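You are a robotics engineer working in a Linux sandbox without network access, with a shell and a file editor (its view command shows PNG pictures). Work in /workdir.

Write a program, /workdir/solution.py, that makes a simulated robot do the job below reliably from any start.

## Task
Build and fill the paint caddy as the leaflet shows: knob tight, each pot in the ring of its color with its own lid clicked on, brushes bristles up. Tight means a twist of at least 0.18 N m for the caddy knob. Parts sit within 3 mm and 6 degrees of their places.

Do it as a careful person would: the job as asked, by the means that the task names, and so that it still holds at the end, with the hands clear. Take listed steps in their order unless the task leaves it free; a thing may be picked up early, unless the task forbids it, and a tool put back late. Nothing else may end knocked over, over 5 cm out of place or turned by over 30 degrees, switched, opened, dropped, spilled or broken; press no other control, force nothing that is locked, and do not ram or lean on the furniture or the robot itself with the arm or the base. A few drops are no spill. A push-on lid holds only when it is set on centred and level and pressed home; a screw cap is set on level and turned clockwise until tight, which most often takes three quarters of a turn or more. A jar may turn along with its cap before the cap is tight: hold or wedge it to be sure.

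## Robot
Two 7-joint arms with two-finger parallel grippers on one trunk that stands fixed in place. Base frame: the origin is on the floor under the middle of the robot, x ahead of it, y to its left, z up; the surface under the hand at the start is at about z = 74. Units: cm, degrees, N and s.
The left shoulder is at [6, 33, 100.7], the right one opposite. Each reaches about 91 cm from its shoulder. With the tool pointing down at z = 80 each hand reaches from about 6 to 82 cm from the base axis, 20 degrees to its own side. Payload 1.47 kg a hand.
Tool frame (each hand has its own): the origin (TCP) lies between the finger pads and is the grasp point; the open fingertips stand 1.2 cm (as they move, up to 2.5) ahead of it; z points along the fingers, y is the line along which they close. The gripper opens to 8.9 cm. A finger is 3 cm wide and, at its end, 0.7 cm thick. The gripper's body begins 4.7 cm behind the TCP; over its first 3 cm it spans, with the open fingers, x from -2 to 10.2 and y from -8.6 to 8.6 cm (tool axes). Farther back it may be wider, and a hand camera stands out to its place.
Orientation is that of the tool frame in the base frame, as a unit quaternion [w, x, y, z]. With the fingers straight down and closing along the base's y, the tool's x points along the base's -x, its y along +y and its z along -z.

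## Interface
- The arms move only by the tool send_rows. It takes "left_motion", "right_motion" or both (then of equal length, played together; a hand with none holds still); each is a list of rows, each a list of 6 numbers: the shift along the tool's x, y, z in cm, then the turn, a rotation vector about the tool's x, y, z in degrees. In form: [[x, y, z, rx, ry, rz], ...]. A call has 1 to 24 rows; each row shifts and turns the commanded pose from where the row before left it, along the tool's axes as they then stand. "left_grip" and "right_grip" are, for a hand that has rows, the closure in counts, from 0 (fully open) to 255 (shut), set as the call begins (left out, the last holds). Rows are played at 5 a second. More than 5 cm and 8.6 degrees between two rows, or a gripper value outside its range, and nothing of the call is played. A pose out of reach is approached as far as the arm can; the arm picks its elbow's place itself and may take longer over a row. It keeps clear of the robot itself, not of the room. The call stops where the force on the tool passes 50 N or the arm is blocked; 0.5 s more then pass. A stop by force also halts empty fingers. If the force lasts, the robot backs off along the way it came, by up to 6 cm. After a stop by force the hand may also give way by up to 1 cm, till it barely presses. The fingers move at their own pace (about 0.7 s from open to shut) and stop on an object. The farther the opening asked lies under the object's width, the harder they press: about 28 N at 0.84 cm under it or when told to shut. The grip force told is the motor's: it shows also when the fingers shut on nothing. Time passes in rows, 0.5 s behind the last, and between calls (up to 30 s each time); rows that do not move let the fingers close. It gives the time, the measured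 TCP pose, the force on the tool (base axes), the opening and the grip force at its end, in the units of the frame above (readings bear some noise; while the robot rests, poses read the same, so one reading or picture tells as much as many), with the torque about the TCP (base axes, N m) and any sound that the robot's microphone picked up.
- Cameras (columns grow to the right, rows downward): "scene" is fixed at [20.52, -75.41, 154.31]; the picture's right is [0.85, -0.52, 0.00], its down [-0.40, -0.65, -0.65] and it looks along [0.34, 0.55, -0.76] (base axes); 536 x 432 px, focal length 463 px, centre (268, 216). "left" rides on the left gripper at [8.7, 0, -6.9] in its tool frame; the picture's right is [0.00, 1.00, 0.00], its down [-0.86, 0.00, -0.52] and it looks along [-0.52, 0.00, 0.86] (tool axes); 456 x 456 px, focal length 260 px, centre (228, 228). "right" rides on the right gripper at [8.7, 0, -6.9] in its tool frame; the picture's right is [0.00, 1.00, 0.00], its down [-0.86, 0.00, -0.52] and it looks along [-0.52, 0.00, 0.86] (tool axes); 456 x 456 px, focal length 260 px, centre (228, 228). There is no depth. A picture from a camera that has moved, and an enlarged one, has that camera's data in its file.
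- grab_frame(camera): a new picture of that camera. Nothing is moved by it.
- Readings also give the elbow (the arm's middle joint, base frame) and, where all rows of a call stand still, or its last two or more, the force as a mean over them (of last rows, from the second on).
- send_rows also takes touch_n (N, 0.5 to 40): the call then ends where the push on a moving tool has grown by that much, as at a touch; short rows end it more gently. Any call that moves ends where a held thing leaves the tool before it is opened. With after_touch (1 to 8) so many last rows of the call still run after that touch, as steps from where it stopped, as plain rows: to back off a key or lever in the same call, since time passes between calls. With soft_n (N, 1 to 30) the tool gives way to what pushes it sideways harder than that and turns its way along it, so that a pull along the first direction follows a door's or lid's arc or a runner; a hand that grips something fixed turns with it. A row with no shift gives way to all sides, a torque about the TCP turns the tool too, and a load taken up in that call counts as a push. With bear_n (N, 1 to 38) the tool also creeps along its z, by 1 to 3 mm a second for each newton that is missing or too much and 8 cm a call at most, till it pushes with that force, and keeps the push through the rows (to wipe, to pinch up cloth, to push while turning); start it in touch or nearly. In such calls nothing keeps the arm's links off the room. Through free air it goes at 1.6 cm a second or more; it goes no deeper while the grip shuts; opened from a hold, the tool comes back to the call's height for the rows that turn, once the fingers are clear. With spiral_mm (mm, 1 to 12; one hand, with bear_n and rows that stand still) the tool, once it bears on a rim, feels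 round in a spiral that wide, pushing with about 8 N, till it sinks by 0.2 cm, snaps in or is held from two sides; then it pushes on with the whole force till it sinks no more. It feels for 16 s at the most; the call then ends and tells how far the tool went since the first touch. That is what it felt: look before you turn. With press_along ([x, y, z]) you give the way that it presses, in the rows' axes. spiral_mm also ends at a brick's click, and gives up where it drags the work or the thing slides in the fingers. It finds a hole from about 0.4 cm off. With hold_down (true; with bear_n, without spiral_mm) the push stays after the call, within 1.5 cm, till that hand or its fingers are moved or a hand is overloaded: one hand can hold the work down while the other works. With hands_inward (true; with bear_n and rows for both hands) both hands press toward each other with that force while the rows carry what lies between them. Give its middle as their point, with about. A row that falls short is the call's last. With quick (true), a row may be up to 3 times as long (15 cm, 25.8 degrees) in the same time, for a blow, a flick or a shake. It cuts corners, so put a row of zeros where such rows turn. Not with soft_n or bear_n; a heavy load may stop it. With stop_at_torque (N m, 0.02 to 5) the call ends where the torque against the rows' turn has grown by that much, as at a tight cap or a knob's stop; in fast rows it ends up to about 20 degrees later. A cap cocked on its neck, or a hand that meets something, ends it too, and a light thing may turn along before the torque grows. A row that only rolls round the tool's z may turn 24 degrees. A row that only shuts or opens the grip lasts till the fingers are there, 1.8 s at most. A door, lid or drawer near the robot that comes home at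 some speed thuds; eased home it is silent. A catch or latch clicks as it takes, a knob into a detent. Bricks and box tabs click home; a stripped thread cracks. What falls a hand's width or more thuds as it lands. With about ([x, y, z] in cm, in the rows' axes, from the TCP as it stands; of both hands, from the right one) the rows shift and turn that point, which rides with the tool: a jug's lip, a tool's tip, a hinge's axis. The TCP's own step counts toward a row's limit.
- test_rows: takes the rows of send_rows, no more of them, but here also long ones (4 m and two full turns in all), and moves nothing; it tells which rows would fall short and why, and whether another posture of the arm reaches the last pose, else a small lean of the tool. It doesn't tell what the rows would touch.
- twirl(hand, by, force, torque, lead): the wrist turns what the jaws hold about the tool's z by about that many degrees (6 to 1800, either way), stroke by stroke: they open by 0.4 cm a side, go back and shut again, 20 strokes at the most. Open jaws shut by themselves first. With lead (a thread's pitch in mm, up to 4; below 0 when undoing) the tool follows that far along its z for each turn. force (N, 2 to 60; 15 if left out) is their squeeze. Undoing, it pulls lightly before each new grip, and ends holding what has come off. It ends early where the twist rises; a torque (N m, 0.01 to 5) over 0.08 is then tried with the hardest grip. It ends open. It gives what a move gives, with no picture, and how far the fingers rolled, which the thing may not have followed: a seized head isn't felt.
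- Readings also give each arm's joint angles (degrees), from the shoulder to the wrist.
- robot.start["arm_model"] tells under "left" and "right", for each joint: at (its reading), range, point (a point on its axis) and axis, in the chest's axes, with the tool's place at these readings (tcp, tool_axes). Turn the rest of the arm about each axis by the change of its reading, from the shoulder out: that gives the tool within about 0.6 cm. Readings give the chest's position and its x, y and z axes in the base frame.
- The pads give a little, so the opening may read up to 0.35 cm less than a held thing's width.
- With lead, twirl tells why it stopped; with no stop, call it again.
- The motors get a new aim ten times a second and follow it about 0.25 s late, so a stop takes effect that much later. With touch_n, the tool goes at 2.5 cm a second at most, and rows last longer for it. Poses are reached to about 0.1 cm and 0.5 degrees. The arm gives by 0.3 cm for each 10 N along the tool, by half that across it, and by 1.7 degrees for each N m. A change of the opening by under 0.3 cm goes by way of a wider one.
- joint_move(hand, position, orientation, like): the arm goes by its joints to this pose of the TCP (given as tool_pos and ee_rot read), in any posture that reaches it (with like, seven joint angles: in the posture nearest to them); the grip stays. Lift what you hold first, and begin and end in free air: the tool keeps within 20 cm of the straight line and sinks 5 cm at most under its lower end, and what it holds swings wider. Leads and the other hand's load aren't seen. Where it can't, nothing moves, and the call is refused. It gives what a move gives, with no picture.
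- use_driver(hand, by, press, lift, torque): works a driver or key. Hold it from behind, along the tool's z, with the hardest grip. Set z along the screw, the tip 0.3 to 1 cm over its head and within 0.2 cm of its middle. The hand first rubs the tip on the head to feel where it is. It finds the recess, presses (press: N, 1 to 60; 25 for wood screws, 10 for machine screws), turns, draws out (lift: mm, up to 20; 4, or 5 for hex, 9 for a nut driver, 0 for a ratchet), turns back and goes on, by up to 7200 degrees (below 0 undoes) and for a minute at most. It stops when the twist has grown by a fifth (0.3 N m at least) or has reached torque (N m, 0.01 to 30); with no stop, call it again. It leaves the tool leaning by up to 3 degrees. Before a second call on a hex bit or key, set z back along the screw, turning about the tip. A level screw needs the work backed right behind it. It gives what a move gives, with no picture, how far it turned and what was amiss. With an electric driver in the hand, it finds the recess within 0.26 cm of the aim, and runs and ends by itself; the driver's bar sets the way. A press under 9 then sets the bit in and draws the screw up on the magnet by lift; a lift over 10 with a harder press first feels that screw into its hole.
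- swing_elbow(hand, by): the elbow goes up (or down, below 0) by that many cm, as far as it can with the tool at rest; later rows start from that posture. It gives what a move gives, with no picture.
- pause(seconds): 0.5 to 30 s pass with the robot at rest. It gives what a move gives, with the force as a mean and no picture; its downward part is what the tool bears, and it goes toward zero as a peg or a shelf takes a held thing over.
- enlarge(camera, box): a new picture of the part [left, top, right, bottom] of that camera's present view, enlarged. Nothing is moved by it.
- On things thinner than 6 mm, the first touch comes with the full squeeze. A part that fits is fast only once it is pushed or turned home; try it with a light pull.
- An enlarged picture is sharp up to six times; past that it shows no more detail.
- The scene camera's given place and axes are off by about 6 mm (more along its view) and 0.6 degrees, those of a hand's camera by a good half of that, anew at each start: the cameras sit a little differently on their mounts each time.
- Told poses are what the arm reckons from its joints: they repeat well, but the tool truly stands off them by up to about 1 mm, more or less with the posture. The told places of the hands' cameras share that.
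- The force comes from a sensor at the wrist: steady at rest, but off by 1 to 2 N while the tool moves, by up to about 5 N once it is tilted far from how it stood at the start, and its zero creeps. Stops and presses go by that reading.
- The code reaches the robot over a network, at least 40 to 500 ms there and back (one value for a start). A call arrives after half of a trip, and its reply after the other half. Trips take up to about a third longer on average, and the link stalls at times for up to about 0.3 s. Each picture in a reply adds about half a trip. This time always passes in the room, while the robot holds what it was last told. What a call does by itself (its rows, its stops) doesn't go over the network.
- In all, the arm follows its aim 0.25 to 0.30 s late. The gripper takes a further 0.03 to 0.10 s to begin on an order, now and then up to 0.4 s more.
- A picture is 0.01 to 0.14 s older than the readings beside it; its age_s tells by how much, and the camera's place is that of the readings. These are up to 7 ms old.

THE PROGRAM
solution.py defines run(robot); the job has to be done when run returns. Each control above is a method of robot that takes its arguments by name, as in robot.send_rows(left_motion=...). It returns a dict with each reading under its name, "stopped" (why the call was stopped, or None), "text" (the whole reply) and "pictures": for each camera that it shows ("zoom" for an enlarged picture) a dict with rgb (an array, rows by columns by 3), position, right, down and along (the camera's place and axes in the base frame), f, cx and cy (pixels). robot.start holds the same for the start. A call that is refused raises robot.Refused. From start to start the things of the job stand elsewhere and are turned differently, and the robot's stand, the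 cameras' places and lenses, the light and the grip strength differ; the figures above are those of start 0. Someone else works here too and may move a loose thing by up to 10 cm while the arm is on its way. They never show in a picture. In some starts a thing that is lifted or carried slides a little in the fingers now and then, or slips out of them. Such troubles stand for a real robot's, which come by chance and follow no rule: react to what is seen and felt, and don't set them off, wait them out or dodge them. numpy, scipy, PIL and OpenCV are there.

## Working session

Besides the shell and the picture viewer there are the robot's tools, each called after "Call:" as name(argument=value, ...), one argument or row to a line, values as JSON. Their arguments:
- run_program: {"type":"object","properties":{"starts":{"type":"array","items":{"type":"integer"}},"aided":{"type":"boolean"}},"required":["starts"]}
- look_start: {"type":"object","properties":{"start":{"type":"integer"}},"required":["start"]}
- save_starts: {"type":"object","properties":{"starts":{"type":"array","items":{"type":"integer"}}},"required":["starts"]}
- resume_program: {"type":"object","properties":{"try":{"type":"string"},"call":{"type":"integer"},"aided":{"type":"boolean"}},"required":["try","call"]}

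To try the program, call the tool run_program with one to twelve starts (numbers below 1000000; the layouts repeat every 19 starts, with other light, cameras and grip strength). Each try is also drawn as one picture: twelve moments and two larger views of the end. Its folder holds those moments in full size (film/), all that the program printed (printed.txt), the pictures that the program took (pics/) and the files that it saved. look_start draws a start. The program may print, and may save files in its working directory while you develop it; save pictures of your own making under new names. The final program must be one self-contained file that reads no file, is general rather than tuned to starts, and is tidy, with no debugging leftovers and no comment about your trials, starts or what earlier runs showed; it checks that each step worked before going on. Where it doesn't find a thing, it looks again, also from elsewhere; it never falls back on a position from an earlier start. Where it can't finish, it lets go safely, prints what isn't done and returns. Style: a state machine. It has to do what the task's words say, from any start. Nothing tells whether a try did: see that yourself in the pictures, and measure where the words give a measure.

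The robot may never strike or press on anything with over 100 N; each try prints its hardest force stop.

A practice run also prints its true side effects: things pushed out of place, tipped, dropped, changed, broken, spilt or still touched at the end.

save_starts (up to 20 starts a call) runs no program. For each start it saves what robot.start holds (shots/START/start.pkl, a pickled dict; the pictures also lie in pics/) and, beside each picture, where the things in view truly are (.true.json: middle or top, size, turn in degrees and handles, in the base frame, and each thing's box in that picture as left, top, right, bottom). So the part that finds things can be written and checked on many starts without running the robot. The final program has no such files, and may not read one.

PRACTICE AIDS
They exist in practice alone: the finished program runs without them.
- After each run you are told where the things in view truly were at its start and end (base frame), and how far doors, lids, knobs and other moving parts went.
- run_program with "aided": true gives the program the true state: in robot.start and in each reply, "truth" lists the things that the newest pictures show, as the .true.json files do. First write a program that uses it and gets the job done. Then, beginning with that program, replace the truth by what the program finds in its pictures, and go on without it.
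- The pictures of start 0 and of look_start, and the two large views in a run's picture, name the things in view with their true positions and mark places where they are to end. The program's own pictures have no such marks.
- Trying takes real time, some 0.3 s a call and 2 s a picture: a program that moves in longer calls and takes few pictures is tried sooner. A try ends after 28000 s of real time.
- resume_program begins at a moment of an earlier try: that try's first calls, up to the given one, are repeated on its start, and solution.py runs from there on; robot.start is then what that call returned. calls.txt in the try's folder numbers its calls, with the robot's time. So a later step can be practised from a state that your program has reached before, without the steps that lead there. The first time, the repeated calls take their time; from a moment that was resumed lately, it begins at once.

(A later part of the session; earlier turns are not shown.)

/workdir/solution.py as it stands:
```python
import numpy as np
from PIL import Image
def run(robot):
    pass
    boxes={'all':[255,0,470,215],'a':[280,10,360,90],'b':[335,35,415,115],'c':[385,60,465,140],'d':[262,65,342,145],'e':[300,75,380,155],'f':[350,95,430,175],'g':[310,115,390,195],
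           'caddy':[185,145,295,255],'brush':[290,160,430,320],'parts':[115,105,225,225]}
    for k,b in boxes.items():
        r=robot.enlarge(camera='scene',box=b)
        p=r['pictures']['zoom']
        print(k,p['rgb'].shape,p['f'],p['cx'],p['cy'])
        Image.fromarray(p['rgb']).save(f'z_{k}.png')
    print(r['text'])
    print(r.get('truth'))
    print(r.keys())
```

Call:
run_program(
  starts=[12],
)

```text
start 12: the program ran to its end; ended at 3 s after 11 calls; force stops 0; side effects: none; picture: runs/003_start12/film.png
truly, at the start (base frame, cm): caddy base middle [56.9, -9.2, 81.0], turned -91.0 degrees; red paint pot middle [47.6, 18.3, 75.9], turned -129.0 degrees; orange paint pot middle [42.3, 30.5, 75.9], turned -148.0 degrees; yellow paint pot middle [42.4, -2.1, 75.9], turned 15.0 degrees; green paint pot middle [55.3, 10.9, 75.9], turned 82.0 degrees; blue paint pot middle [30.6, 7.2, 75.9], turned 121.0 degrees; purple paint pot middle [61.5, 15.9, 75.9], turned 70.0 degrees; spacer tube middle [49.3, 9.9, 76.6], turned 66.0 degrees; brush holder middle [71.4, 19.7, 74.9], turned -70.0 degrees; carrying grip middle [69.3, 28.1, 76.0], turned 58.0 degrees; chubby brush middle [65.6, -24.5, 83.1], turned 92.0 degrees; chubby brush middle [65.8, -30.0, 83.1], turned 162.0 degrees; chubby brush middle [65.9, -35.5, 83.1], turned -128.0 degrees; chubby brush middle [66.1, -41.0, 83.1], turned -58.0 degrees; red pot lid middle [52.0, -25.0, 74.6], turned 39.0 degrees; orange pot lid middle [34.0, -32.9, 74.6], turned 131.0 degrees
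truly, at the end (base frame, cm): caddy base middle [56.9, -9.2, 81.0], turned -91.0 degrees; red paint pot middle [47.6, 18.3, 75.9], turned -129.0 degrees; orange paint pot middle [42.3, 30.5, 75.9], turned -148.0 degrees; yellow paint pot middle [42.4, -2.1, 75.9], turned 15.0 degrees; green paint pot middle [55.3, 10.9, 75.9], turned 82.0 degrees; blue paint pot middle [30.6, 7.2, 75.9], turned 121.0 degrees; purple paint pot middle [61.5, 15.9, 75.9], turned 70.0 degrees; spacer tube middle [49.3, 9.9, 76.6], turned 66.0 degrees; brush holder middle [71.4, 19.7, 74.9], turned -70.0 degrees; carrying grip middle [69.3, 28.1, 76.0], turned 58.0 degrees; chubby brush middle [65.6, -24.5, 83.1], turned 92.0 degrees; chubby brush middle [65.8, -30.0, 83.1], turned 162.0 degrees; chubby brush middle [65.9, -35.5, 83.1], turned -128.0 degrees; chubby brush middle [66.1, -41.0, 83.1], turned -58.0 degrees; red pot lid middle [52.0, -25.0, 74.6], turned 39.0 degrees; orange pot lid middle [34.0, -32.9, 74.6], turned 131.0 degrees
all (432, 536, 3) 994.7 78.1 434.0
a (432, 536, 3) 2673.3 -12.8 1112.4
b (432, 536, 3) 2673.3 -309.8 977.4
c (432, 536, 3) 2673.3 -579.8 842.4
d (432, 536, 3) 2673.3 84.4 815.4
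e (432, 536, 3) 2673.3 -120.8 761.4
f (432, 536, 3) 2673.3 -390.8 653.4
g (432, 536, 3) 2673.3 -174.8 545.4
caddy (432, 536, 3) 1944.2 378.0 278.8
brush (432, 536, 3) 1336.7 19.6 151.2
parts (432, 536, 3) 1782.2 620.8 399.6
3.60 times; it has an f, cx and cy of its own
None
dict_keys(['stopped', 'text', '3.60 times; it has an f, cx and cy of its own', 'pictures'])
```

```bash
cd /workdir; ls runs/003_start12; python3 - <<'E'
from PIL import Image
d='runs/003_start12/'
W=Image.new('RGB',(536*3,432*2))
for i,k in enumerate('abcdef'): W.paste(Image.open(d+f'z_{k}.png'),(i%3*536,i//3*432))
W.save('/tmp/a.png')
W=Image.new('RGB',(536*3,432*2))
for i,k in enumerate(['all','g','caddy','brush','parts']): W.paste(Image.open(d+f'z_{k}.png'),(i%3*536,i//3*432))
W.save('/tmp/b.png')
E
```

```text
calls.txt
film
film.png
pics
printed.txt
solution.py
z_a.png
z_all.png
z_b.png
z_brush.png
z_c.png
z_caddy.png
z_d.png
z_e.png
z_f.png
z_g.png
z_parts.png
```

View /tmp/a.png

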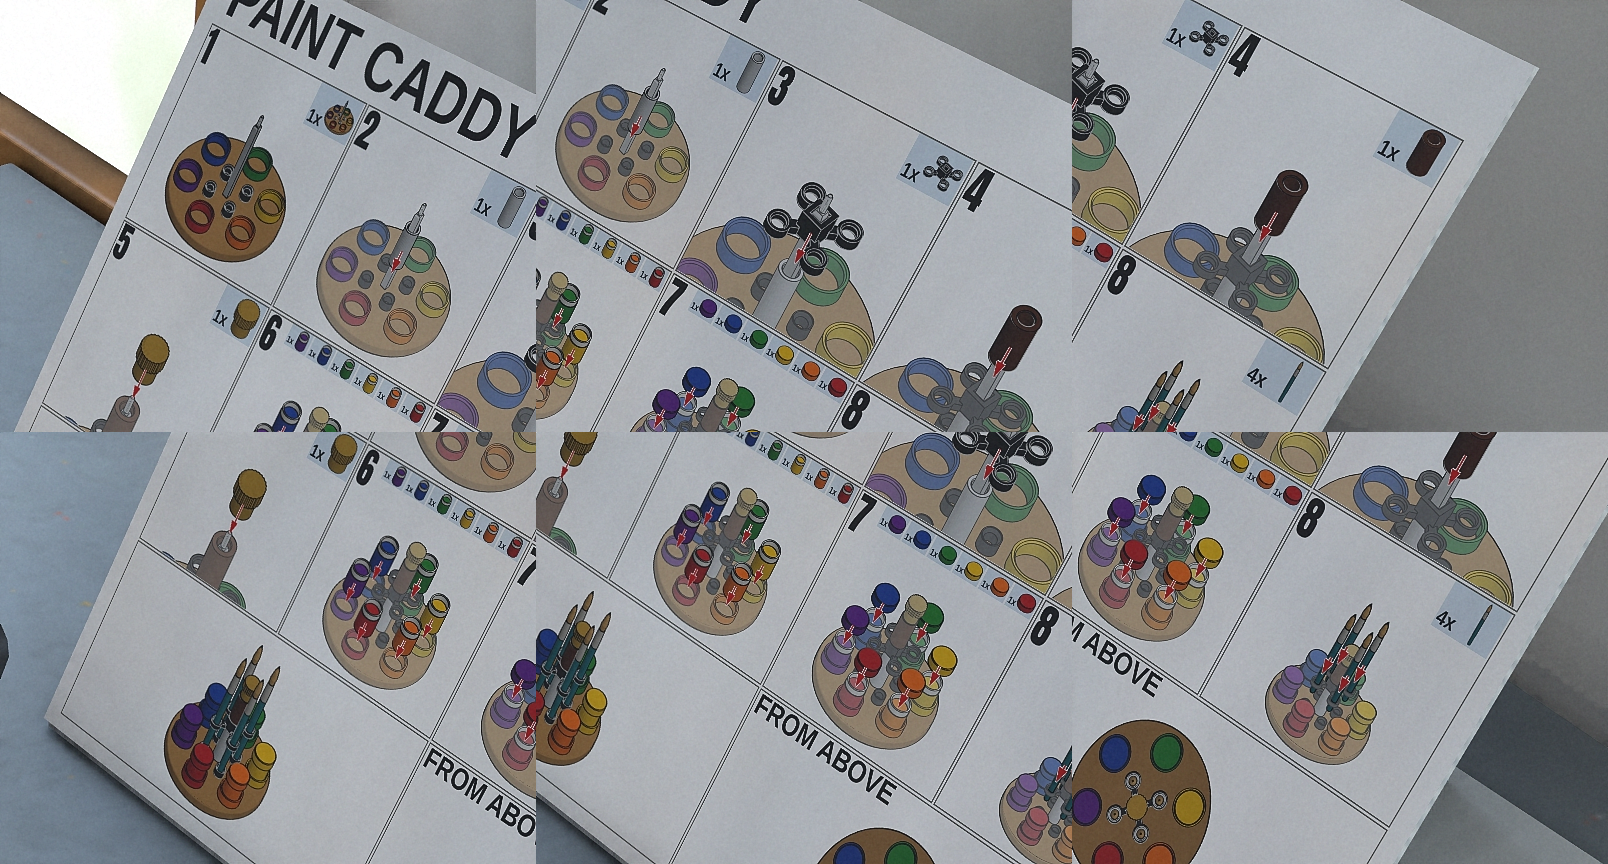

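View /tmp/b.png

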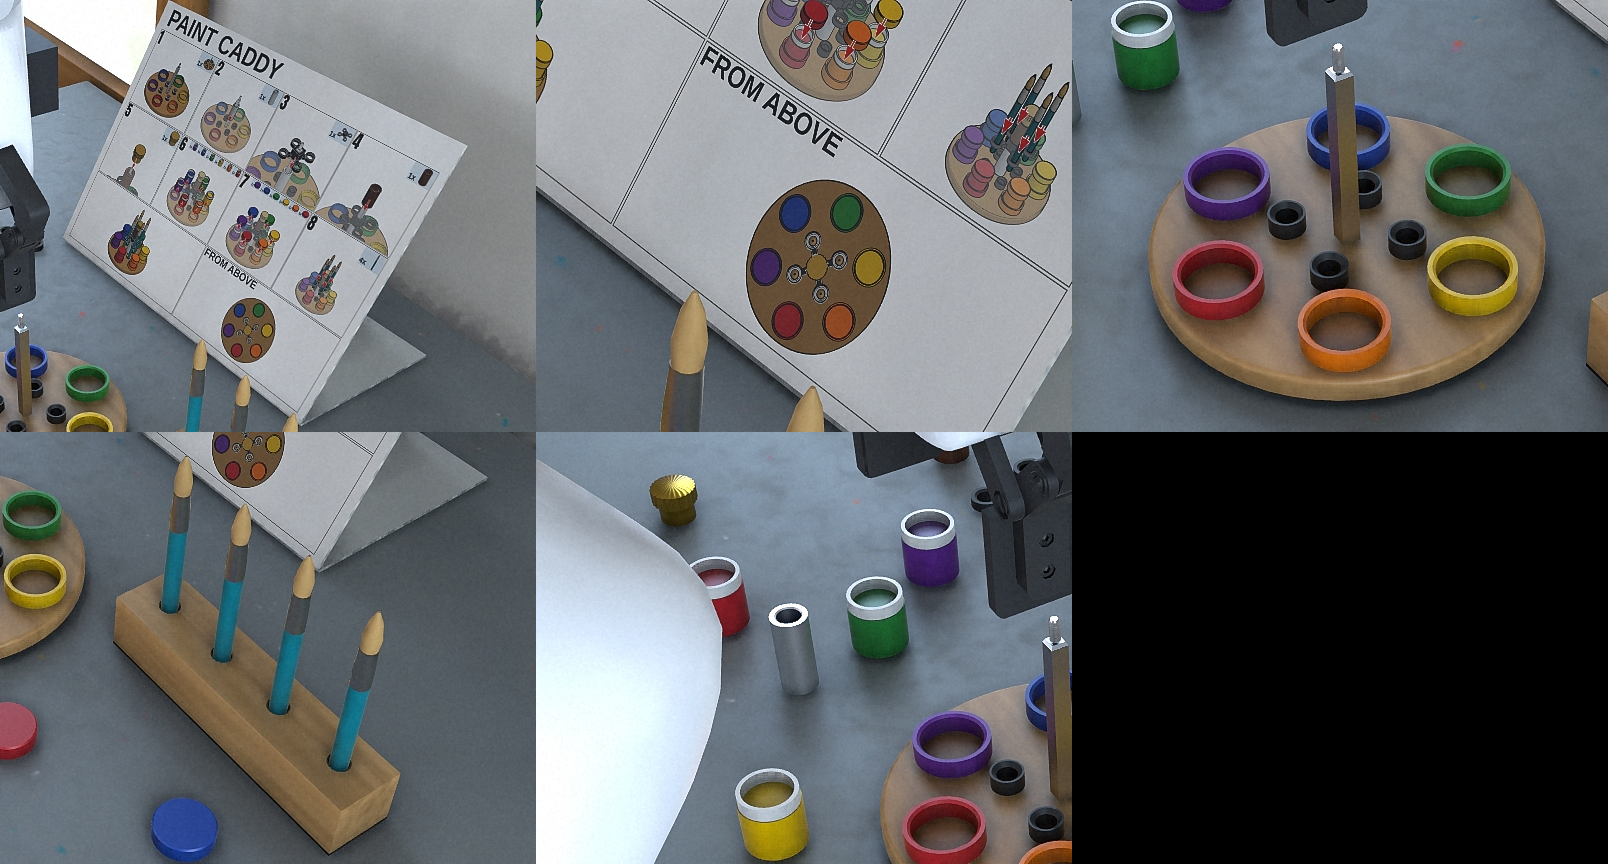

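View /workdir/runs/003_start12/film.png

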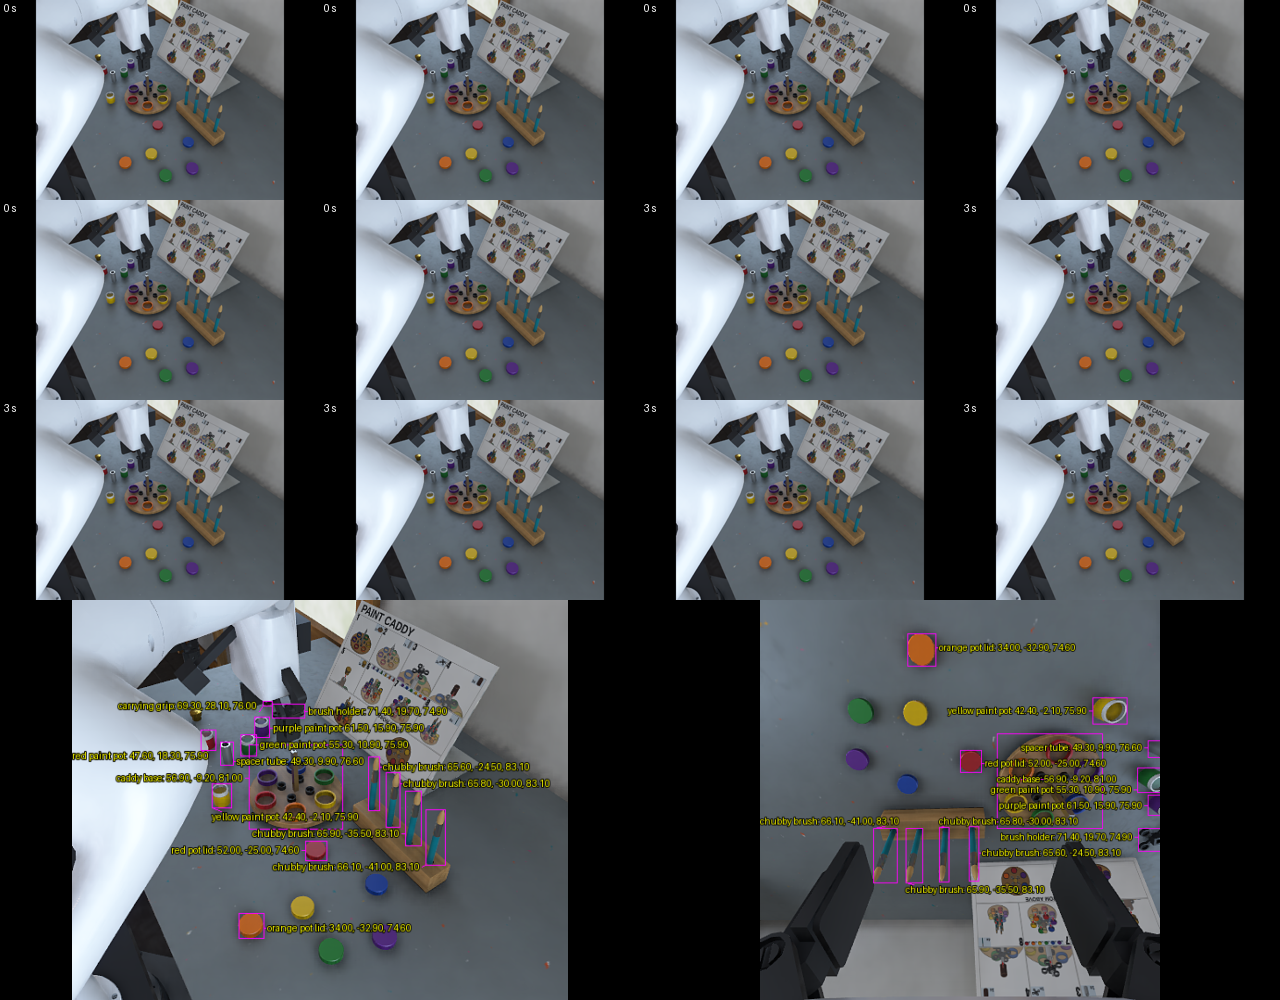

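```bash
mkdir -p /workdir/dev; cd /workdir; cat > dev/base.py <<'E'
import numpy as np, time, pickle
from scipy.spatial.transform import Rotation as Rot
from PIL import Image
def q2R(q): return Rot.from_quat([q[1],q[2],q[3],q[0]]).as_matrix()
def R2q(R):
    x,y,z,w=Rot.from_matrix(R).as_quat(); return [w,x,y,z]
DOWN=np.diag([-1.,1,-1])
def ori(yaw,tilt=0):
    # yaw 0: camera on the robot's side; tilt>0: camera goes lower (fingers point away from the camera side)
    return Rot.from_euler('z',yaw,degrees=True).as_matrix()@Rot.from_euler('y',-tilt,degrees=True).as_matrix()@DOWN
class B:
    def __init__(s,robot):
        s.r=robot; s.st=dict(robot.start); s.log=[]
    def upd(s,r):
        s.st.update({k:v for k,v in r.items() if k!='pictures'}); return r
    def pose(s,h): return np.array(s.st[h+'_tool_pos']),q2R(s.st[h+'_ee_rot'])
    def rows(s,p0,R0,p1,R1,step=4.0,ang=8.0):
        rv=Rot.from_matrix(R0.T@R1).as_rotvec()
        n=int(max(1,np.ceil(np.linalg.norm(p1-p0)/step),np.ceil(np.degrees(np.linalg.norm(rv))/ang)))
        out=[];R=R0
        for i in range(n):
            out.append([*map(float,R.T@(p1-p0)/n),*map(float,np.degrees(rv)/n)])
            R=R@Rot.from_rotvec(rv/n).as_matrix()
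        return out
    def move(s,h,p,R=None,grip=None,step=4.0,**kw):
        p0,R0=s.pose(h); p=np.array(p,float)
        if R is None: R=R0
        rows=s.rows(p0,R0,p,R,step)
        for i in range(0,len(rows),24):
            a={h+'_motion':rows[i:i+24]}
            if grip is not None: a[h+'_grip']=int(grip)
            t=time.time()
            r=s.upd(s.r.send_rows(**a,**kw))
            p1,R1=s.pose(h)
            print(f"move {h} {np.round(p,2)} err {np.round(p1-p,2)} ang {np.degrees(Rot.from_matrix(R.T@R1).magnitude()):.2f} t={r['time_s']} real {time.time()-t:.1f} stop={r['stopped']} F={r[h+'_wrist_force']} open={r[h+'_opening']} pics={list(r.get('pictures',{}))} J={r[h+'_joint angles']}")
            if r['stopped']: break
        return r
    def jmove(s,h,p,R,like=None):
        kw={} if like is None else {'like':[float(x) for x in like]}
        t=time.time()
        r=s.upd(s.r.joint_move(hand=h,position=[float(x) for x in p],orientation=[float(x) for x in R2q(R)],**kw))
        p1,R1=s.pose(h)
        print(f"jmove {h} {np.round(p,2)} err {np.round(p1-p,2)} t={r['time_s']} real {time.time()-t:.1f} stop={r['stopped']} J={r[h+'_joint angles']}")
        return r
    def keep(s,p,name,cam):
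        d=dict(p); d['name']=name; d['cam']=cam; d['st']={k:v for k,v in s.st.items() if k not in('pictures','arm_model')}
        s.log.append(d); Image.fromarray(p['rgb']).save(f'z_{name}.png'); return p
    def grab(s,cam,name):
        t=time.time(); r=s.r.grab_frame(camera=cam); print('grab',name,round(time.time()-t,1)); return s.keep(r['pictures'][cam],name,cam)
    def cam(s,h):
        p,R=s.pose(h)
        al=np.array([-0.5179,0,0.8554]); dn=np.array([-0.8554,0,-0.5179])
        return dict(position=p+R@[8.7,0,-6.9],right=R[:,1],down=R@dn,along=R@al,f=259.8,cx=228,cy=228)
    def zoom_at(s,cam,P,half,name):
        c=s.cam(cam) if cam!='scene' else s.r.start['pictures']['scene']
        d=np.array(P)-c['position']; z=d@c['along']
        u=c['cx']+c['f']*(d@c['right'])/z; v=c['cy']+c['f']*(d@c['down'])/z; w=max(38,c['f']*half/z)
        W,H=(456,456) if cam!='scene' else (536,432)
        u=np.clip(u,w,W-w); v=np.clip(v,w,H-w)
        t=time.time(); r=s.r.enlarge(camera=cam,box=[int(u-w),int(v-w),int(u+w),int(v+w)]); print('zoom',name,round(time.time()-t,1))
        return s.keep(r['pictures']['zoom'],name,cam)
    def dump(s): pickle.dump(s.log,open('log.pkl','wb'))
E
cat > dev/e1.py <<'E'
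def run(robot):
    b=B(robot)
    r=b.move('right',[45,-35,103],ori(0)); print(r['text'])
    # start 12
    b.move('left',[52,-5,100],ori(0))
    b.grab('left','c0')
    b.zoom_at('left',[56.9,-9.2,76],11,'c0z')
    b.move('left',[50,-9.2,93],ori(0))
    b.grab('left','c1')
    b.zoom_at('left',[56.9,-9.2,87],1.5,'post')
    b.zoom_at('left',[56.9,-9.2,76],5,'sockets')
    b.move('left',[66,19.7,92],ori(0))
    b.move('left',[69,19.7,84],ori(0))
    b.grab('left','h0')
    b.zoom_at('left',[71.4,19.7,75],5,'holder')
    b.zoom_at('left',[69.3,28.1,76],3,'grip')
    b.move('left',[54,10,86],ori(0))
    b.grab('left','s0')
    b.zoom_at('left',[49.3,9.9,77],3,'spacer')
    b.zoom_at('left',[55.3,10.9,76],3,'pot')
    b.move('left',[50,25,90],ori(0))
    b.grab('left','k0')
    b.move('right',[52,-30,88],ori(0))
    b.grab('right','l0')
    b.zoom_at('right',[52,-25,75],3,'lid')
    b.zoom_at('right',[65.8,-30,83],10,'brush')
    b.grab('scene','sc')
    b.dump()
E
cat dev/base.py dev/e1.py > solution.py
```

```text
(no output)
```

Call:
run_program(
  starts=[12],
)

```text
start 12: the program ran to its end; ended at 17 s after 24 calls; force stops 0; side effects: none; picture: runs/004_start12/film.png
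truly, at the start (base frame, cm): caddy base middle [56.9, -9.2, 81.0], turned -91.0 degrees; red paint pot middle [47.6, 18.3, 75.9], turned -129.0 degrees; orange paint pot middle [42.3, 30.5, 75.9], turned -148.0 degrees; yellow paint pot middle [42.4, -2.1, 75.9], turned 15.0 degrees; green paint pot middle [55.3, 10.9, 75.9], turned 82.0 degrees; blue paint pot middle [30.6, 7.2, 75.9], turned 121.0 degrees; purple paint pot middle [61.5, 15.9, 75.9], turned 70.0 degrees; spacer tube middle [49.3, 9.9, 76.6], turned 66.0 degrees; brush holder middle [71.4, 19.7, 74.9], turned -70.0 degrees; carrying grip middle [69.3, 28.1, 76.0], turned 58.0 degrees; chubby brush middle [65.6, -24.5, 83.1], turned 92.0 degrees; chubby brush middle [65.8, -30.0, 83.1], turned 162.0 degrees; chubby brush middle [65.9, -35.5, 83.1], turned -128.0 degrees; chubby brush middle [66.1, -41.0, 83.1], turned -58.0 degrees; red pot lid middle [52.0, -25.0, 74.6], turned 39.0 degrees; orange pot lid middle [34.0, -32.9, 74.6], turned 131.0 degrees
truly, at the end (base frame, cm): caddy base middle [56.9, -9.2, 81.0], turned -91.0 degrees; red paint pot middle [47.6, 18.3, 75.9], turned -129.0 degrees; orange paint pot middle [42.3, 30.5, 75.9], turned -148.0 degrees; green paint pot middle [55.3, 10.9, 75.9], turned 82.0 degrees; blue paint pot middle [30.6, 7.2, 75.9], turned 121.0 degrees; purple paint pot middle [61.5, 15.9, 75.9], turned 70.0 degrees; spacer tube middle [49.3, 9.9, 76.6], turned 66.0 degrees; brush holder middle [71.4, 19.7, 74.9], turned -70.0 degrees; carrying grip middle [69.3, 28.1, 76.0], turned 58.0 degrees; chubby brush middle [65.6, -24.5, 83.1], turned 92.0 degrees; chubby brush middle [65.8, -30.0, 83.1], turned 162.0 degrees; chubby brush middle [65.9, -35.5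, 83.1], turned -128.0 degrees; chubby brush middle [66.1, -41.0, 83.1], turned -58.0 degrees; red pot lid middle [52.0, -25.0, 74.6], turned 39.0 degrees; yellow pot lid middle [43.2, -34.7, 74.6], turned 34.0 degrees; green pot lid middle [42.9, -44.2, 74.6], turned -7.0 degrees
move right [ 45. -35. 103.] err [-0.1   0.04  0.03] ang 0.28 t=1.2 real 0.7 stop=None F=[0.1, -0.1, 0.0] open=8.88 pics=[] J=[83.2, -52.0, -59.4, 120.5, -42.5, 92.0, -144.8]
time_s: 1.2
left_tool_pos: [44.83, 11.58, 101.77]
left_ee_rot: [0.0, -0.001, 1.0, 0.0]
left_wrist_force: [0.1, 0.1, 0.0]
left_moment: [0.0, 0.02, -0.01]
left_opening: 8.88
left_gripper_force: 0.0
left_joint angles: [27.0, -6.6, 1.7, 115.8, 0.2, 70.8, -151.2]
left_elbow: [7.59, 32.0, 130.38]
right_tool_pos: [44.9, -34.96, 103.03]
right_ee_rot: [-0.001, -0.001, 1.0, 0.002]
right_wrist_force: [0.1, -0.1, 0.0]
right_moment: [0.03, 0.01, 0.0]
right_opening: 8.88
right_gripper_force: 0.0
right_joint angles: [83.2, -52.0, -59.4, 120.5, -42.5, 92.0, -144.8]
right_elbow: [7.99, -54.8, 120.82]
right joints allow a turn about the tool's z of: [350.0, -50.0]
chest position: [-0.01, -0.0, 100.69]
chest axes: [[1.0, -0.0001, 0.0001], [0.0001, 1.0, -0.0001], [-0.0001, 0.0001, 1.0]]
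move left [ 52.  -5. 100.] err [ 0.   -0.04 -0.02] ang 0.16 t=2.9 real 0.8 stop=None F=[0.1, -0.4, 0.1] open=8.88 pics=[] J=[33.9, 24.9, 7.6, 78.8, -3.3, 76.7, -138.3]
grab c0 0.8
zoom c0z 0.8
move left [50.  -9.2 93. ] err [-0.02  0.    0.07] ang 0.16 t=4.7 real 0.8 stop=None F=[-0.3, -0.1, 0.3] open=8.88 pics=[] J=[37.0, 29.3, 8.9, 83.5, -4.8, 67.6, -133.2]
grab c1 0.7
zoom post 0.7
zoom sockets 0.9
move left [66.  19.7 92. ] err [ 0.11 -0.12 -0.15] ang 0.28 t=8.0 real 1.2 stop=None F=[-0.7, -0.6, 0.4] open=8.88 pics=[] J=[11.4, 30.8, 1.5, 82.8, -0.7, 66.4, -167.2]
move left [69.  19.7 84. ] err [0.07 0.11 0.04] ang 0.36 t=9.3 real 0.6 stop=None F=[0.0, -0.4, 0.7] open=8.88 pics=[] J=[12.0, 41.5, -0.3, 78.5, 0.3, 60.1, -168.6]
grab h0 0.7
zoom holder 0.8
zoom grip 0.6
move left [54. 10. 86.] err [ 0.01 -0.08 -0.07] ang 0.53 t=11.8 real 1.0 stop=None F=[-0.5, -0.3, 0.3] open=8.88 pics=[] J=[21.8, 18.8, 4.2, 111.4, -1.8, 49.6, -152.6]
grab s0 0.9
zoom spacer 0.6
zoom pot 0.7
move left [50. 25. 90.] err [-0.02 -0.07  0.  ] ang 0.23 t=14.3 real 1.6 stop=None F=[-0.2, -0.6, 0.1] open=8.88 pics=[] J=[11.2, 0.5, -0.8, 128.0, 0.1, 51.5, -169.9]
grab k0 1.0
move right [ 52. -30.  88.] err [ 0.07 -0.14  0.02] ang 0.26 t=16.4 real 1.6 stop=None F=[-0.1, -0.7, -0.1] open=8.88 pics=[] J=[105.7, -49.7, -88.8, 122.1, -54.0, 70.8, -138.1]
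grab l0 0.9
zoom lid 0.6
zoom brush 0.8
grab sc 1.0
```

```bash
cd /workdir; d=$(ls -d runs/* | tail -1); cat $d/printed.txt; cat $d/calls.txt | cut -c1-200 | head -20; ls $d $d/pics
```

```text
move right [ 45. -35. 103.] err [-0.1   0.04  0.03] ang 0.28 t=1.2 real 0.7 stop=None F=[0.1, -0.1, 0.0] open=8.88 pics=[] J=[83.2, -52.0, -59.4, 120.5, -42.5, 92.0, -144.8]
time_s: 1.2
left_tool_pos: [44.83, 11.58, 101.77]
left_ee_rot: [0.0, -0.001, 1.0, 0.0]
left_wrist_force: [0.1, 0.1, 0.0]
left_moment: [0.0, 0.02, -0.01]
left_opening: 8.88
left_gripper_force: 0.0
left_joint angles: [27.0, -6.6, 1.7, 115.8, 0.2, 70.8, -151.2]
left_elbow: [7.59, 32.0, 130.38]
right_tool_pos: [44.9, -34.96, 103.03]
right_ee_rot: [-0.001, -0.001, 1.0, 0.002]
right_wrist_force: [0.1, -0.1, 0.0]
right_moment: [0.03, 0.01, 0.0]
right_opening: 8.88
right_gripper_force: 0.0
right_joint angles: [83.2, -52.0, -59.4, 120.5, -42.5, 92.0, -144.8]
right_elbow: [7.99, -54.8, 120.82]
right joints allow a turn about the tool's z of: [350.0, -50.0]
chest position: [-0.01, -0.0, 100.69]
chest axes: [[1.0, -0.0001, 0.0001], [0.0001, 1.0, -0.0001], [-0.0001, 0.0001, 1.0]]
move left [ 52.  -5. 100.] err [ 0.   -0.04 -0.02] ang 0.16 t=2.9 real 0.8 stop=None F=[0.1, -0.4, 0.1] open=8.88 pics=[] J=[33.9, 24.9, 7.6, 78.8, -3.3, 76.7, -138.3]
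grab c0 0.8
zoom c0z 0.8
move left [50.  -9.2 93. ] err [-0.02  0.    0.07] ang 0.16 t=4.7 real 0.8 stop=None F=[-0.3, -0.1, 0.3] open=8.88 pics=[] J=[37.0, 29.3, 8.9, 83.5, -4.8, 67.6, -133.2]
grab c1 0.7
zoom post 0.7
zoom sockets 0.9
move left [66.  19.7 92. ] err [ 0.11 -0.12 -0.15] ang 0.28 t=8.0 real 1.2 stop=None F=[-0.7, -0.6, 0.4] open=8.88 pics=[] J=[11.4, 30.8, 1.5, 82.8, -0.7, 66.4, -167.2]
move left [69.  19.7 84. ] err [0.07 0.11 0.04] ang 0.36 t=9.3 real 0.6 stop=None F=[0.0, -0.4, 0.7] open=8.88 pics=[] J=[12.0, 41.5, -0.3, 78.5, 0.3, 60.1, -168.6]
grab h0 0.7
zoom holder 0.8
zoom grip 0.6
move left [54. 10. 86.] err [ 0.01 -0.08 -0.07] ang 0.53 t=11.8 real 1.0 stop=None F=[-0.5, -0.3, 0.3] open=8.88 pics=[] J=[21.8, 18.8, 4.2, 111.4, -1.8, 49.6, -152.6]
grab s0 0.9
zoom spacer 0.6
zoom pot 0.7
move left [50. 25. 90.] err [-0.02 -0.07  0.  ] ang 0.23 t=14.3 real 1.6 stop=None F=[-0.2, -0.6, 0.1] open=8.88 pics=[] J=[11.2, 0.5, -0.8, 128.0, 0.1, 51.5, -169.9]
grab k0 1.0
move right [ 52. -30.  88.] err [ 0.07 -0.14  0.02] ang 0.26 t=16.4 real 1.6 stop=None F=[-0.1, -0.7, -0.1] open=8.88 pics=[] J=[105.7, -49.7, -88.8, 122.1, -54.0, 70.8, -138.1]
grab l0 0.9
zoom lid 0.6
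zoom brush 0.8
grab sc 1.0
1 1.2 s send_rows
2 2.9 s send_rows
3 3.0 s grab_frame
4 3.3 s enlarge
5 4.7 s send_rows
6 4.8 s grab_frame
7 5.1 s enlarge
8 5.4 s enlarge
9 8.0 s send_rows
10 9.3 s send_rows
11 9.4 s grab_frame
12 9.7 s enlarge
13 9.9 s enlarge
14 11.8 s send_rows
15 11.9 s grab_frame
16 12.2 s enlarge
17 12.4 s enlarge
18 14.3 s send_rows
19 14.4 s grab_frame
20 16.4 s send_rows
runs/004_start12:
calls.txt
film
film.png
log.pkl
pics
printed.txt
solution.py
z_brush.png
z_c0.png
z_c0z.png
z_c1.png
z_grip.png
z_h0.png
z_holder.png
z_k0.png
z_l0.png
z_lid.png
z_post.png
z_pot.png
z_s0.png
z_sc.png
z_sockets.png
z_spacer.png

runs/004_start12/pics:
000_left.json
000_left.png
000_right.json
000_right.png
000_scene.json
000_scene.png
003_left.json
003_left.png
004_zoom.json
004_zoom.png
006_left.json
006_left.png
007_zoom.json
007_zoom.png
009_zoom.json
009_zoom.png
012_left.json
012_left.png
013_zoom.json
013_zoom.png
014_zoom.json
014_zoom.png
017_left.json
017_left.png
018_zoom.json
018_zoom.png
019_zoom.json
019_zoom.png
021_left.json
021_left.png
023_right.json
023_right.png
024_zoom.json
024_zoom.png
026_zoom.json
026_zoom.png
027_scene.json
027_scene.png
```

```bash
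cd /workdir; cat > dev/mont.py <<'E'
import sys,glob,os
from PIL import Image, ImageDraw
def mont(files,out,cols=3,size=None):
    ims=[Image.open(f).convert('RGB') for f in files]
    if size: ims=[i.resize((size,int(size*i.height/i.width)),Image.LANCZOS) for i in ims]
    w=max(i.width for i in ims);h=max(i.height for i in ims)
    W=Image.new('RGB',(w*min(cols,len(ims)),h*((len(ims)+cols-1)//cols)))
    for k,(i,f) in enumerate(zip(ims,files)):
        ImageDraw.Draw(i).text((3,3),os.path.basename(f),fill=(255,255,0))
        W.paste(i,(k%cols*w,k//cols*h))
    W.save(out)
if __name__=='__main__':
    cols=int(os.environ.get('C',3)); size=int(os.environ.get('S',0))
    mont(sys.argv[2:],sys.argv[1],cols,size)
E
d=runs/004_start12; python3 dev/mont.py /tmp/a.png $d/z_{c0,c0z,c1,post,sockets,h0}.png; python3 dev/mont.py /tmp/b.png $d/z_{holder,grip,s0,spacer,pot,k0,l0,lid,brush}.png
```

```text
(no output)
```

View /tmp/a.png

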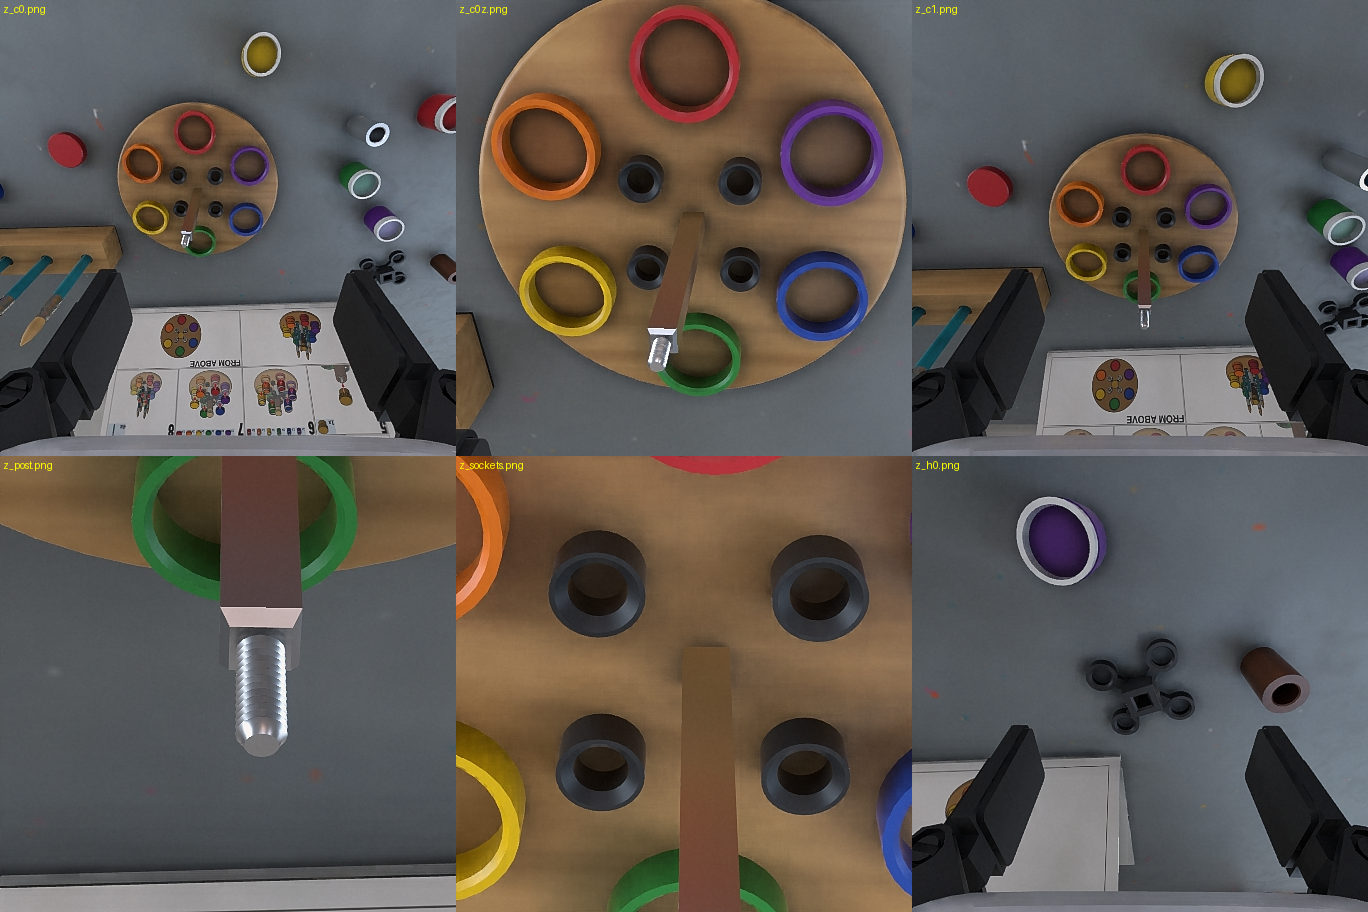

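View /tmp/b.png

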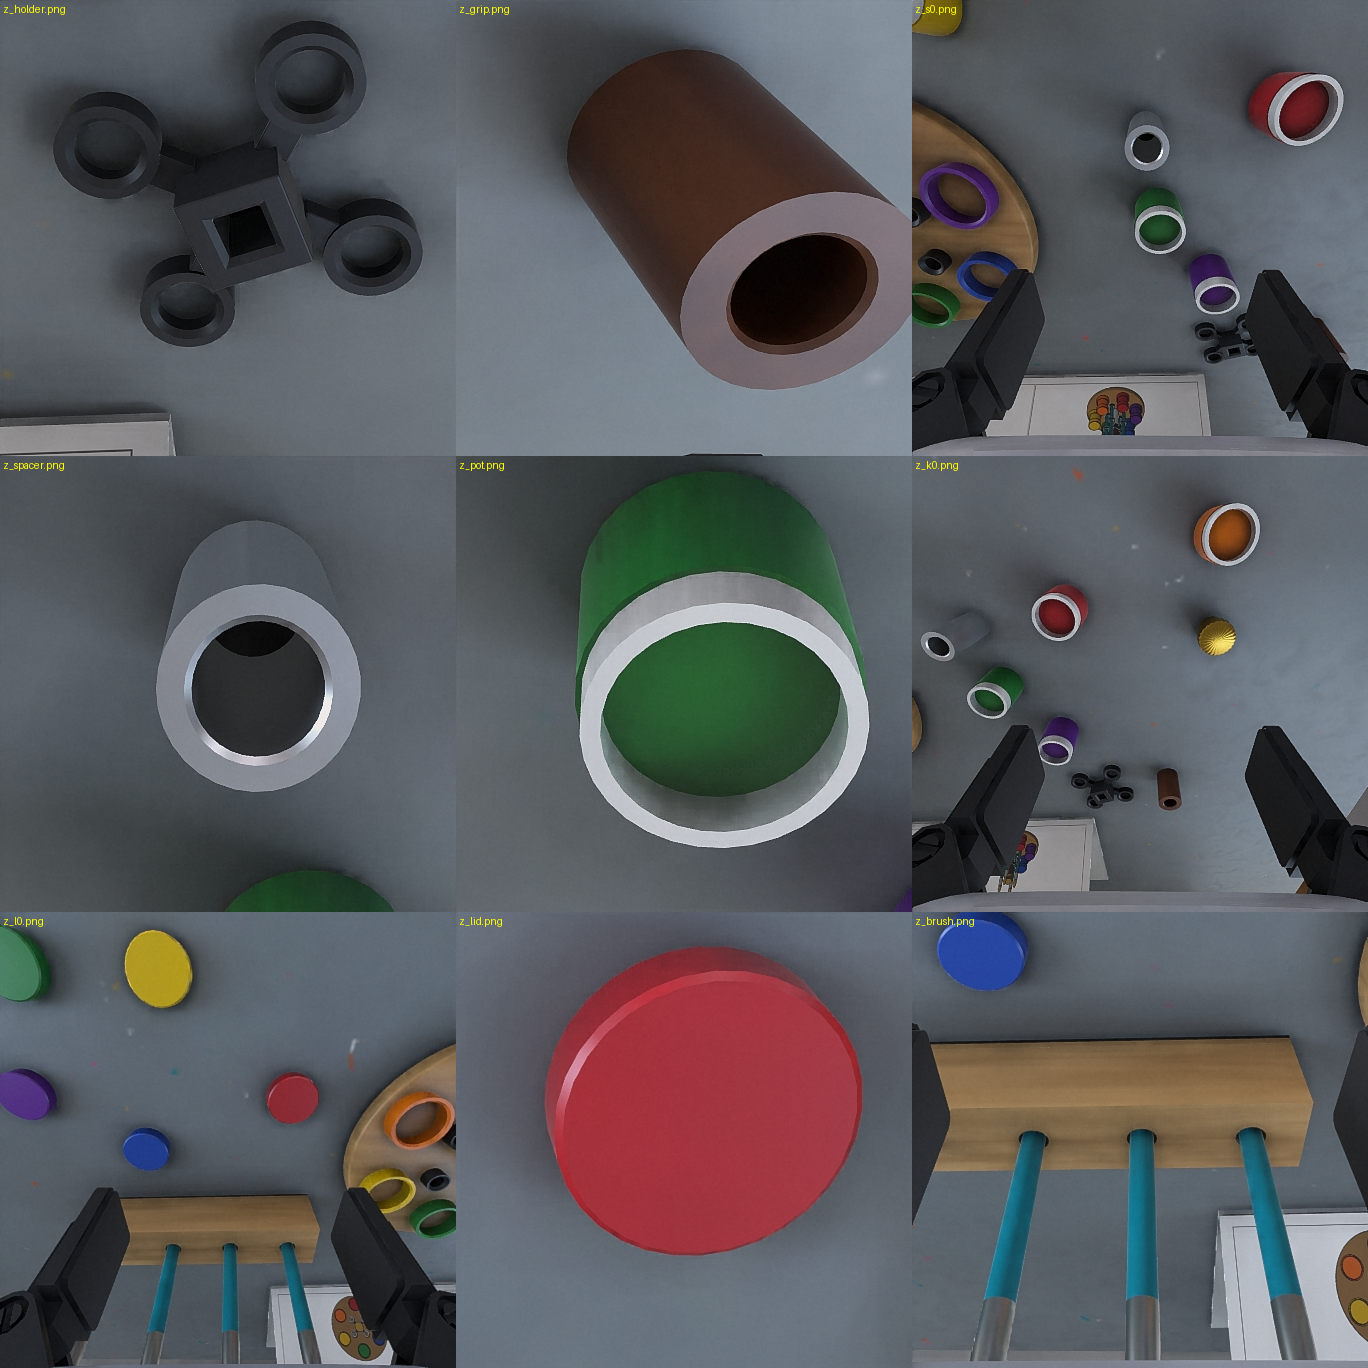

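```bash
cd /workdir; cat > dev/e2.py <<'E'
def run(robot):
    b=B(robot)
    C=np.array([56.9,-9.2,76])
    b.move('left',[40,40,105],ori(0))
    def view(h,target,dist,yaw,tilt,j=False):
        R=ori(yaw,tilt); al=R@np.array([-0.5179,0,0.8554])
        p=np.array(target)-dist*al-R@[8.7,0,-6.9]
        if j: b.jmove(h,p,R)
        else: b.move(h,p,R)
        return p,R
    p,R=view('right',C,30,0,0)
    for i in range(3):
        r=b.upd(robot.send_rows(right_motion=[[0]*6]*2)); print('zero',np.array(r['right_tool_pos'])-p,r['right_ee_rot'],r['time_s'])
    for i in range(3):
        b.move('right',p,R)
    r=b.upd(robot.pause(seconds=1)); print('pause',np.array(r['right_tool_pos'])-p,r['right_ee_rot'],r['time_s'])
    for k,(d,yaw,tilt) in enumerate([(30,0,0),(34,0,-30),(30,60,0),(30,-60,0),(30,-120,-10),(30,-170,-30),(30,-100,0),(30,-30,0)]):
        p,R=view('right',C,d,yaw,tilt)
        r=b.upd(robot.pause(seconds=0.5)); print('pause',np.array(r['right_tool_pos'])-p)
        b.zoom_at('right',C,11.5,f'base{k}')
        b.zoom_at('right',C+[0,0,10.5],2.5,f'post{k}')
        b.zoom_at('right',C,4.5,f'sock{k}')
    b.grab('right','full')
    # side view of the base and of the brushes and lids
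    b.move('right',[42,-25,100],ori(30,0))
    b.move('right',[44,-17,84],ori(30,45)); b.grab('right','side0')
    b.zoom_at('right',C+[0,0,3],11.5,'sideb'); b.zoom_at('right',C+[0,0,10.5],2.5,'sidepost'); b.zoom_at('right',C+[0,0,0.5],4.5,'sidesock')
    b.zoom_at('right',[52,-25,74.6],3,'sidelid')
    b.move('right',[50,-33,86],ori(0,45)); b.grab('right','side1')
    b.zoom_at('right',[65.8,-30,83],10,'sidebr'); b.zoom_at('right',[65.8,-30,88],4.5,'sidebrtop'); b.zoom_at('right',[65.8,-30,77],4.5,'sidebrbot')
    # the left gripper seen from the right camera
    b.move('right',[45,-30,105],ori(0,0))
    b.move('right',[45,-22,108],ori(90,0))
    b.move('right',[45,-18,108],ori(90,55))
    b.move('left',[45,15,100],ori(90,0))
    for g in (0,60,120,160,200,230,255):
        r=b.upd(robot.send_rows(left_motion=[[0]*6]*2,left_grip=g)); print('grip',g,r['left_opening'],r['left_gripper_force'],r['time_s'])
        b.zoom_at('right',[45,15,108],15,f'grip{g}')
        b.grab('left',f'own{g}')
    b.move('left',[45,15,100],ori(0,0),grip=120)
    b.zoom_at('right',[43,15,112],19,f'gripside')
    b.move('left',[45,15,100],ori(180,0) if 0 else ori(90,0),grip=120)
    b.grab('scene','sc')
    b.dump()
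E
cat dev/base.py dev/e2.py > solution.py
```

```text
(no output)
```

Call:
run_program(
  starts=[12],
)

```text
start 12: the program ran to its end; ended at 83 s after 91 calls; force stops 0; side effects: none; picture: runs/005_start12/film.png
truly, at the start (base frame, cm): caddy base middle [56.9, -9.2, 81.0], turned -91.0 degrees; red paint pot middle [47.6, 18.3, 75.9], turned -129.0 degrees; orange paint pot middle [42.3, 30.5, 75.9], turned -148.0 degrees; yellow paint pot middle [42.4, -2.1, 75.9], turned 15.0 degrees; green paint pot middle [55.3, 10.9, 75.9], turned 82.0 degrees; blue paint pot middle [30.6, 7.2, 75.9], turned 121.0 degrees; purple paint pot middle [61.5, 15.9, 75.9], turned 70.0 degrees; spacer tube middle [49.3, 9.9, 76.6], turned 66.0 degrees; brush holder middle [71.4, 19.7, 74.9], turned -70.0 degrees; carrying grip middle [69.3, 28.1, 76.0], turned 58.0 degrees; chubby brush middle [65.6, -24.5, 83.1], turned 92.0 degrees; chubby brush middle [65.8, -30.0, 83.1], turned 162.0 degrees; chubby brush middle [65.9, -35.5, 83.1], turned -128.0 degrees; chubby brush middle [66.1, -41.0, 83.1], turned -58.0 degrees; red pot lid middle [52.0, -25.0, 74.6], turned 39.0 degrees; orange pot lid middle [34.0, -32.9, 74.6], turned 131.0 degrees
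truly, at the end (base frame, cm): caddy base middle [56.9, -9.2, 81.0], turned -91.0 degrees; red paint pot middle [47.6, 18.3, 75.9], turned -129.0 degrees; orange paint pot middle [42.3, 30.5, 75.9], turned -148.0 degrees; yellow paint pot middle [42.4, -2.1, 75.9], turned 15.0 degrees; green paint pot middle [55.3, 10.9, 75.9], turned 82.0 degrees; blue paint pot middle [30.6, 7.2, 75.9], turned 121.0 degrees; purple paint pot middle [61.5, 15.9, 75.9], turned 70.0 degrees; spacer tube middle [49.3, 9.9, 76.6], turned 66.0 degrees; brush holder middle [71.4, 19.7, 74.9], turned -70.0 degrees; carrying grip middle [69.3, 28.1, 76.0], turned 58.0 degrees; chubby brush middle [65.6, -24.5, 83.1], turned 92.0 degrees; chubby brush middle [65.8, -30.0, 83.1], turned 162.0 degrees; chubby brush middle [65.9, -35.5, 83.1], turned -128.0 degrees; chubby brush middle [66.1, -41.0, 83.1], turned -58.0 degrees; red pot lid middle [52.0, -25.0, 74.6], turned 39.0 degrees; yellow pot lid middle [43.2, -34.7, 74.6], turned 34.0 degrees
41  0.06686939 -0.002     ]
zoom base6 0.8
zoom post6 0.6
zoom sock6 0.7
move right [50.98 -5.78 94.76] err [-0.03 -0.04  0.02] ang 0.49 t=43.8 real 1.6 stop=None F=[0.3, -0.1, 0.1] open=8.88 pics=[] J=[146.5, -61.7, -82.8, 101.4, -61.2, 90.8, -80.3]
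pause [-0.03898431 -0.0085     -0.002     ]
zoom base7 1.2
zoom post7 0.8
zoom sock7 0.7
grab full 0.9
move right [ 42. -25. 100.] err [-0.11  0.    0.11] ang 0.26 t=48.4 real 1.5 stop=None F=[-0.3, -0.2, -0.1] open=8.88 pics=[] J=[111.9, -78.9, -55.3, 125.4, -59.0, 110.1, -143.5]
move right [ 44. -17.  84.] err [ 0.08  0.   -0.05] ang 0.45 t=50.2 real 1.3 stop=None F=[0.6, 0.0, -1.6] open=8.88 pics=[] J=[88.2, -96.5, -97.2, 162.6, -130.6, 61.5, -131.6]
grab side0 1.5
zoom sideb 0.9
zoom sidepost 0.8
zoom sidesock 0.7
zoom sidelid 0.6
move right [ 50. -33.  86.] err [-0.01 -0.07  0.06] ang 0.21 t=53.5 real 1.4 stop=None F=[-0.2, 0.6, -1.7] open=8.88 pics=[] J=[74.3, -96.7, -90.3, 159.3, -130.0, 69.7, -121.5]
grab side1 1.0
zoom sidebr 0.8
zoom sidebrtop 1.2
zoom sidebrbot 1.6
move right [ 45. -30. 105.] err [-0.01  0.1  -0.07] ang 0.41 t=56.5 real 1.6 stop=None F=[0.1, 0.0, 0.0] open=8.88 pics=[] J=[106.8, -70.8, -54.3, 115.3, -55.6, 110.8, -125.4]
move right [ 45. -22. 108.] err [ 0.07 -1.21 -0.45] ang 13.97 t=59.5 real 3.0 stop=None F=[-0.1, -0.1, 0.0] open=8.88 pics=[] J=[156.8, -99.2, -25.0, 104.1, -81.0, 155.1, -175.2]
move right [ 45. -18. 108.] err [ 0.02 -5.01 -0.5 ] ang 54.42 t=60.4 real 0.7 stop=None F=[-0.2, -0.3, -0.4] open=8.88 pics=[] J=[158.4, -101.0, -22.5, 104.7, -81.9, 155.7, -175.2]
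move left [ 45.  15. 100.] err [-0.01 -0.02  0.06] ang 0.27 t=63.4 real 2.0 stop=None F=[-0.2, -0.7, 0.3] open=8.88 pics=[] J=[27.9, -8.9, -2.8, 121.1, -0.7, 67.7, -64.5]
grip 0 8.88 0.0 64.5
zoom grip0 2.0
grab own0 1.7
grip 60 6.81 0.0 66.3
zoom grip60 0.8
grab own60 0.8
grip 120 4.66 0.1 68.3
zoom grip120 0.8
grab own120 0.8
grip 160 3.29 0.1 70.3
zoom grip160 0.7
grab own160 0.7
grip 200 1.89 0.0 72.1
zoom grip200 0.7
grab own200 0.8
grip 230 0.81 0.2 73.9
zoom grip230 1.1
grab own230 0.7
grip 255 0.0 22.5 75.8
zoom grip255 0.6
grab own255 0.7
move left [ 45.  15. 100.] err [-0.04 -0.01  0.04] ang 0.26 t=79.4 real 1.9 stop=None F=[-0.1, -0.8, 0.4] open=4.66 pics=[] J=[33.2, -8.8, -8.0, 120.8, -1.1, 68.1, -154.3]
zoom gripside 1.2
move left [ 45.  15. 100.] err [-0.04 -0.03  0.04] ang 0.18 t=82.8 real 1.8 stop=None F=[-0.3, -0.1, 0.3] open=4.66 pics=[] J=[26.3, -8.9, -1.5, 121.1, 0.0, 67.7, -65.0]
grab sc 0.8
```

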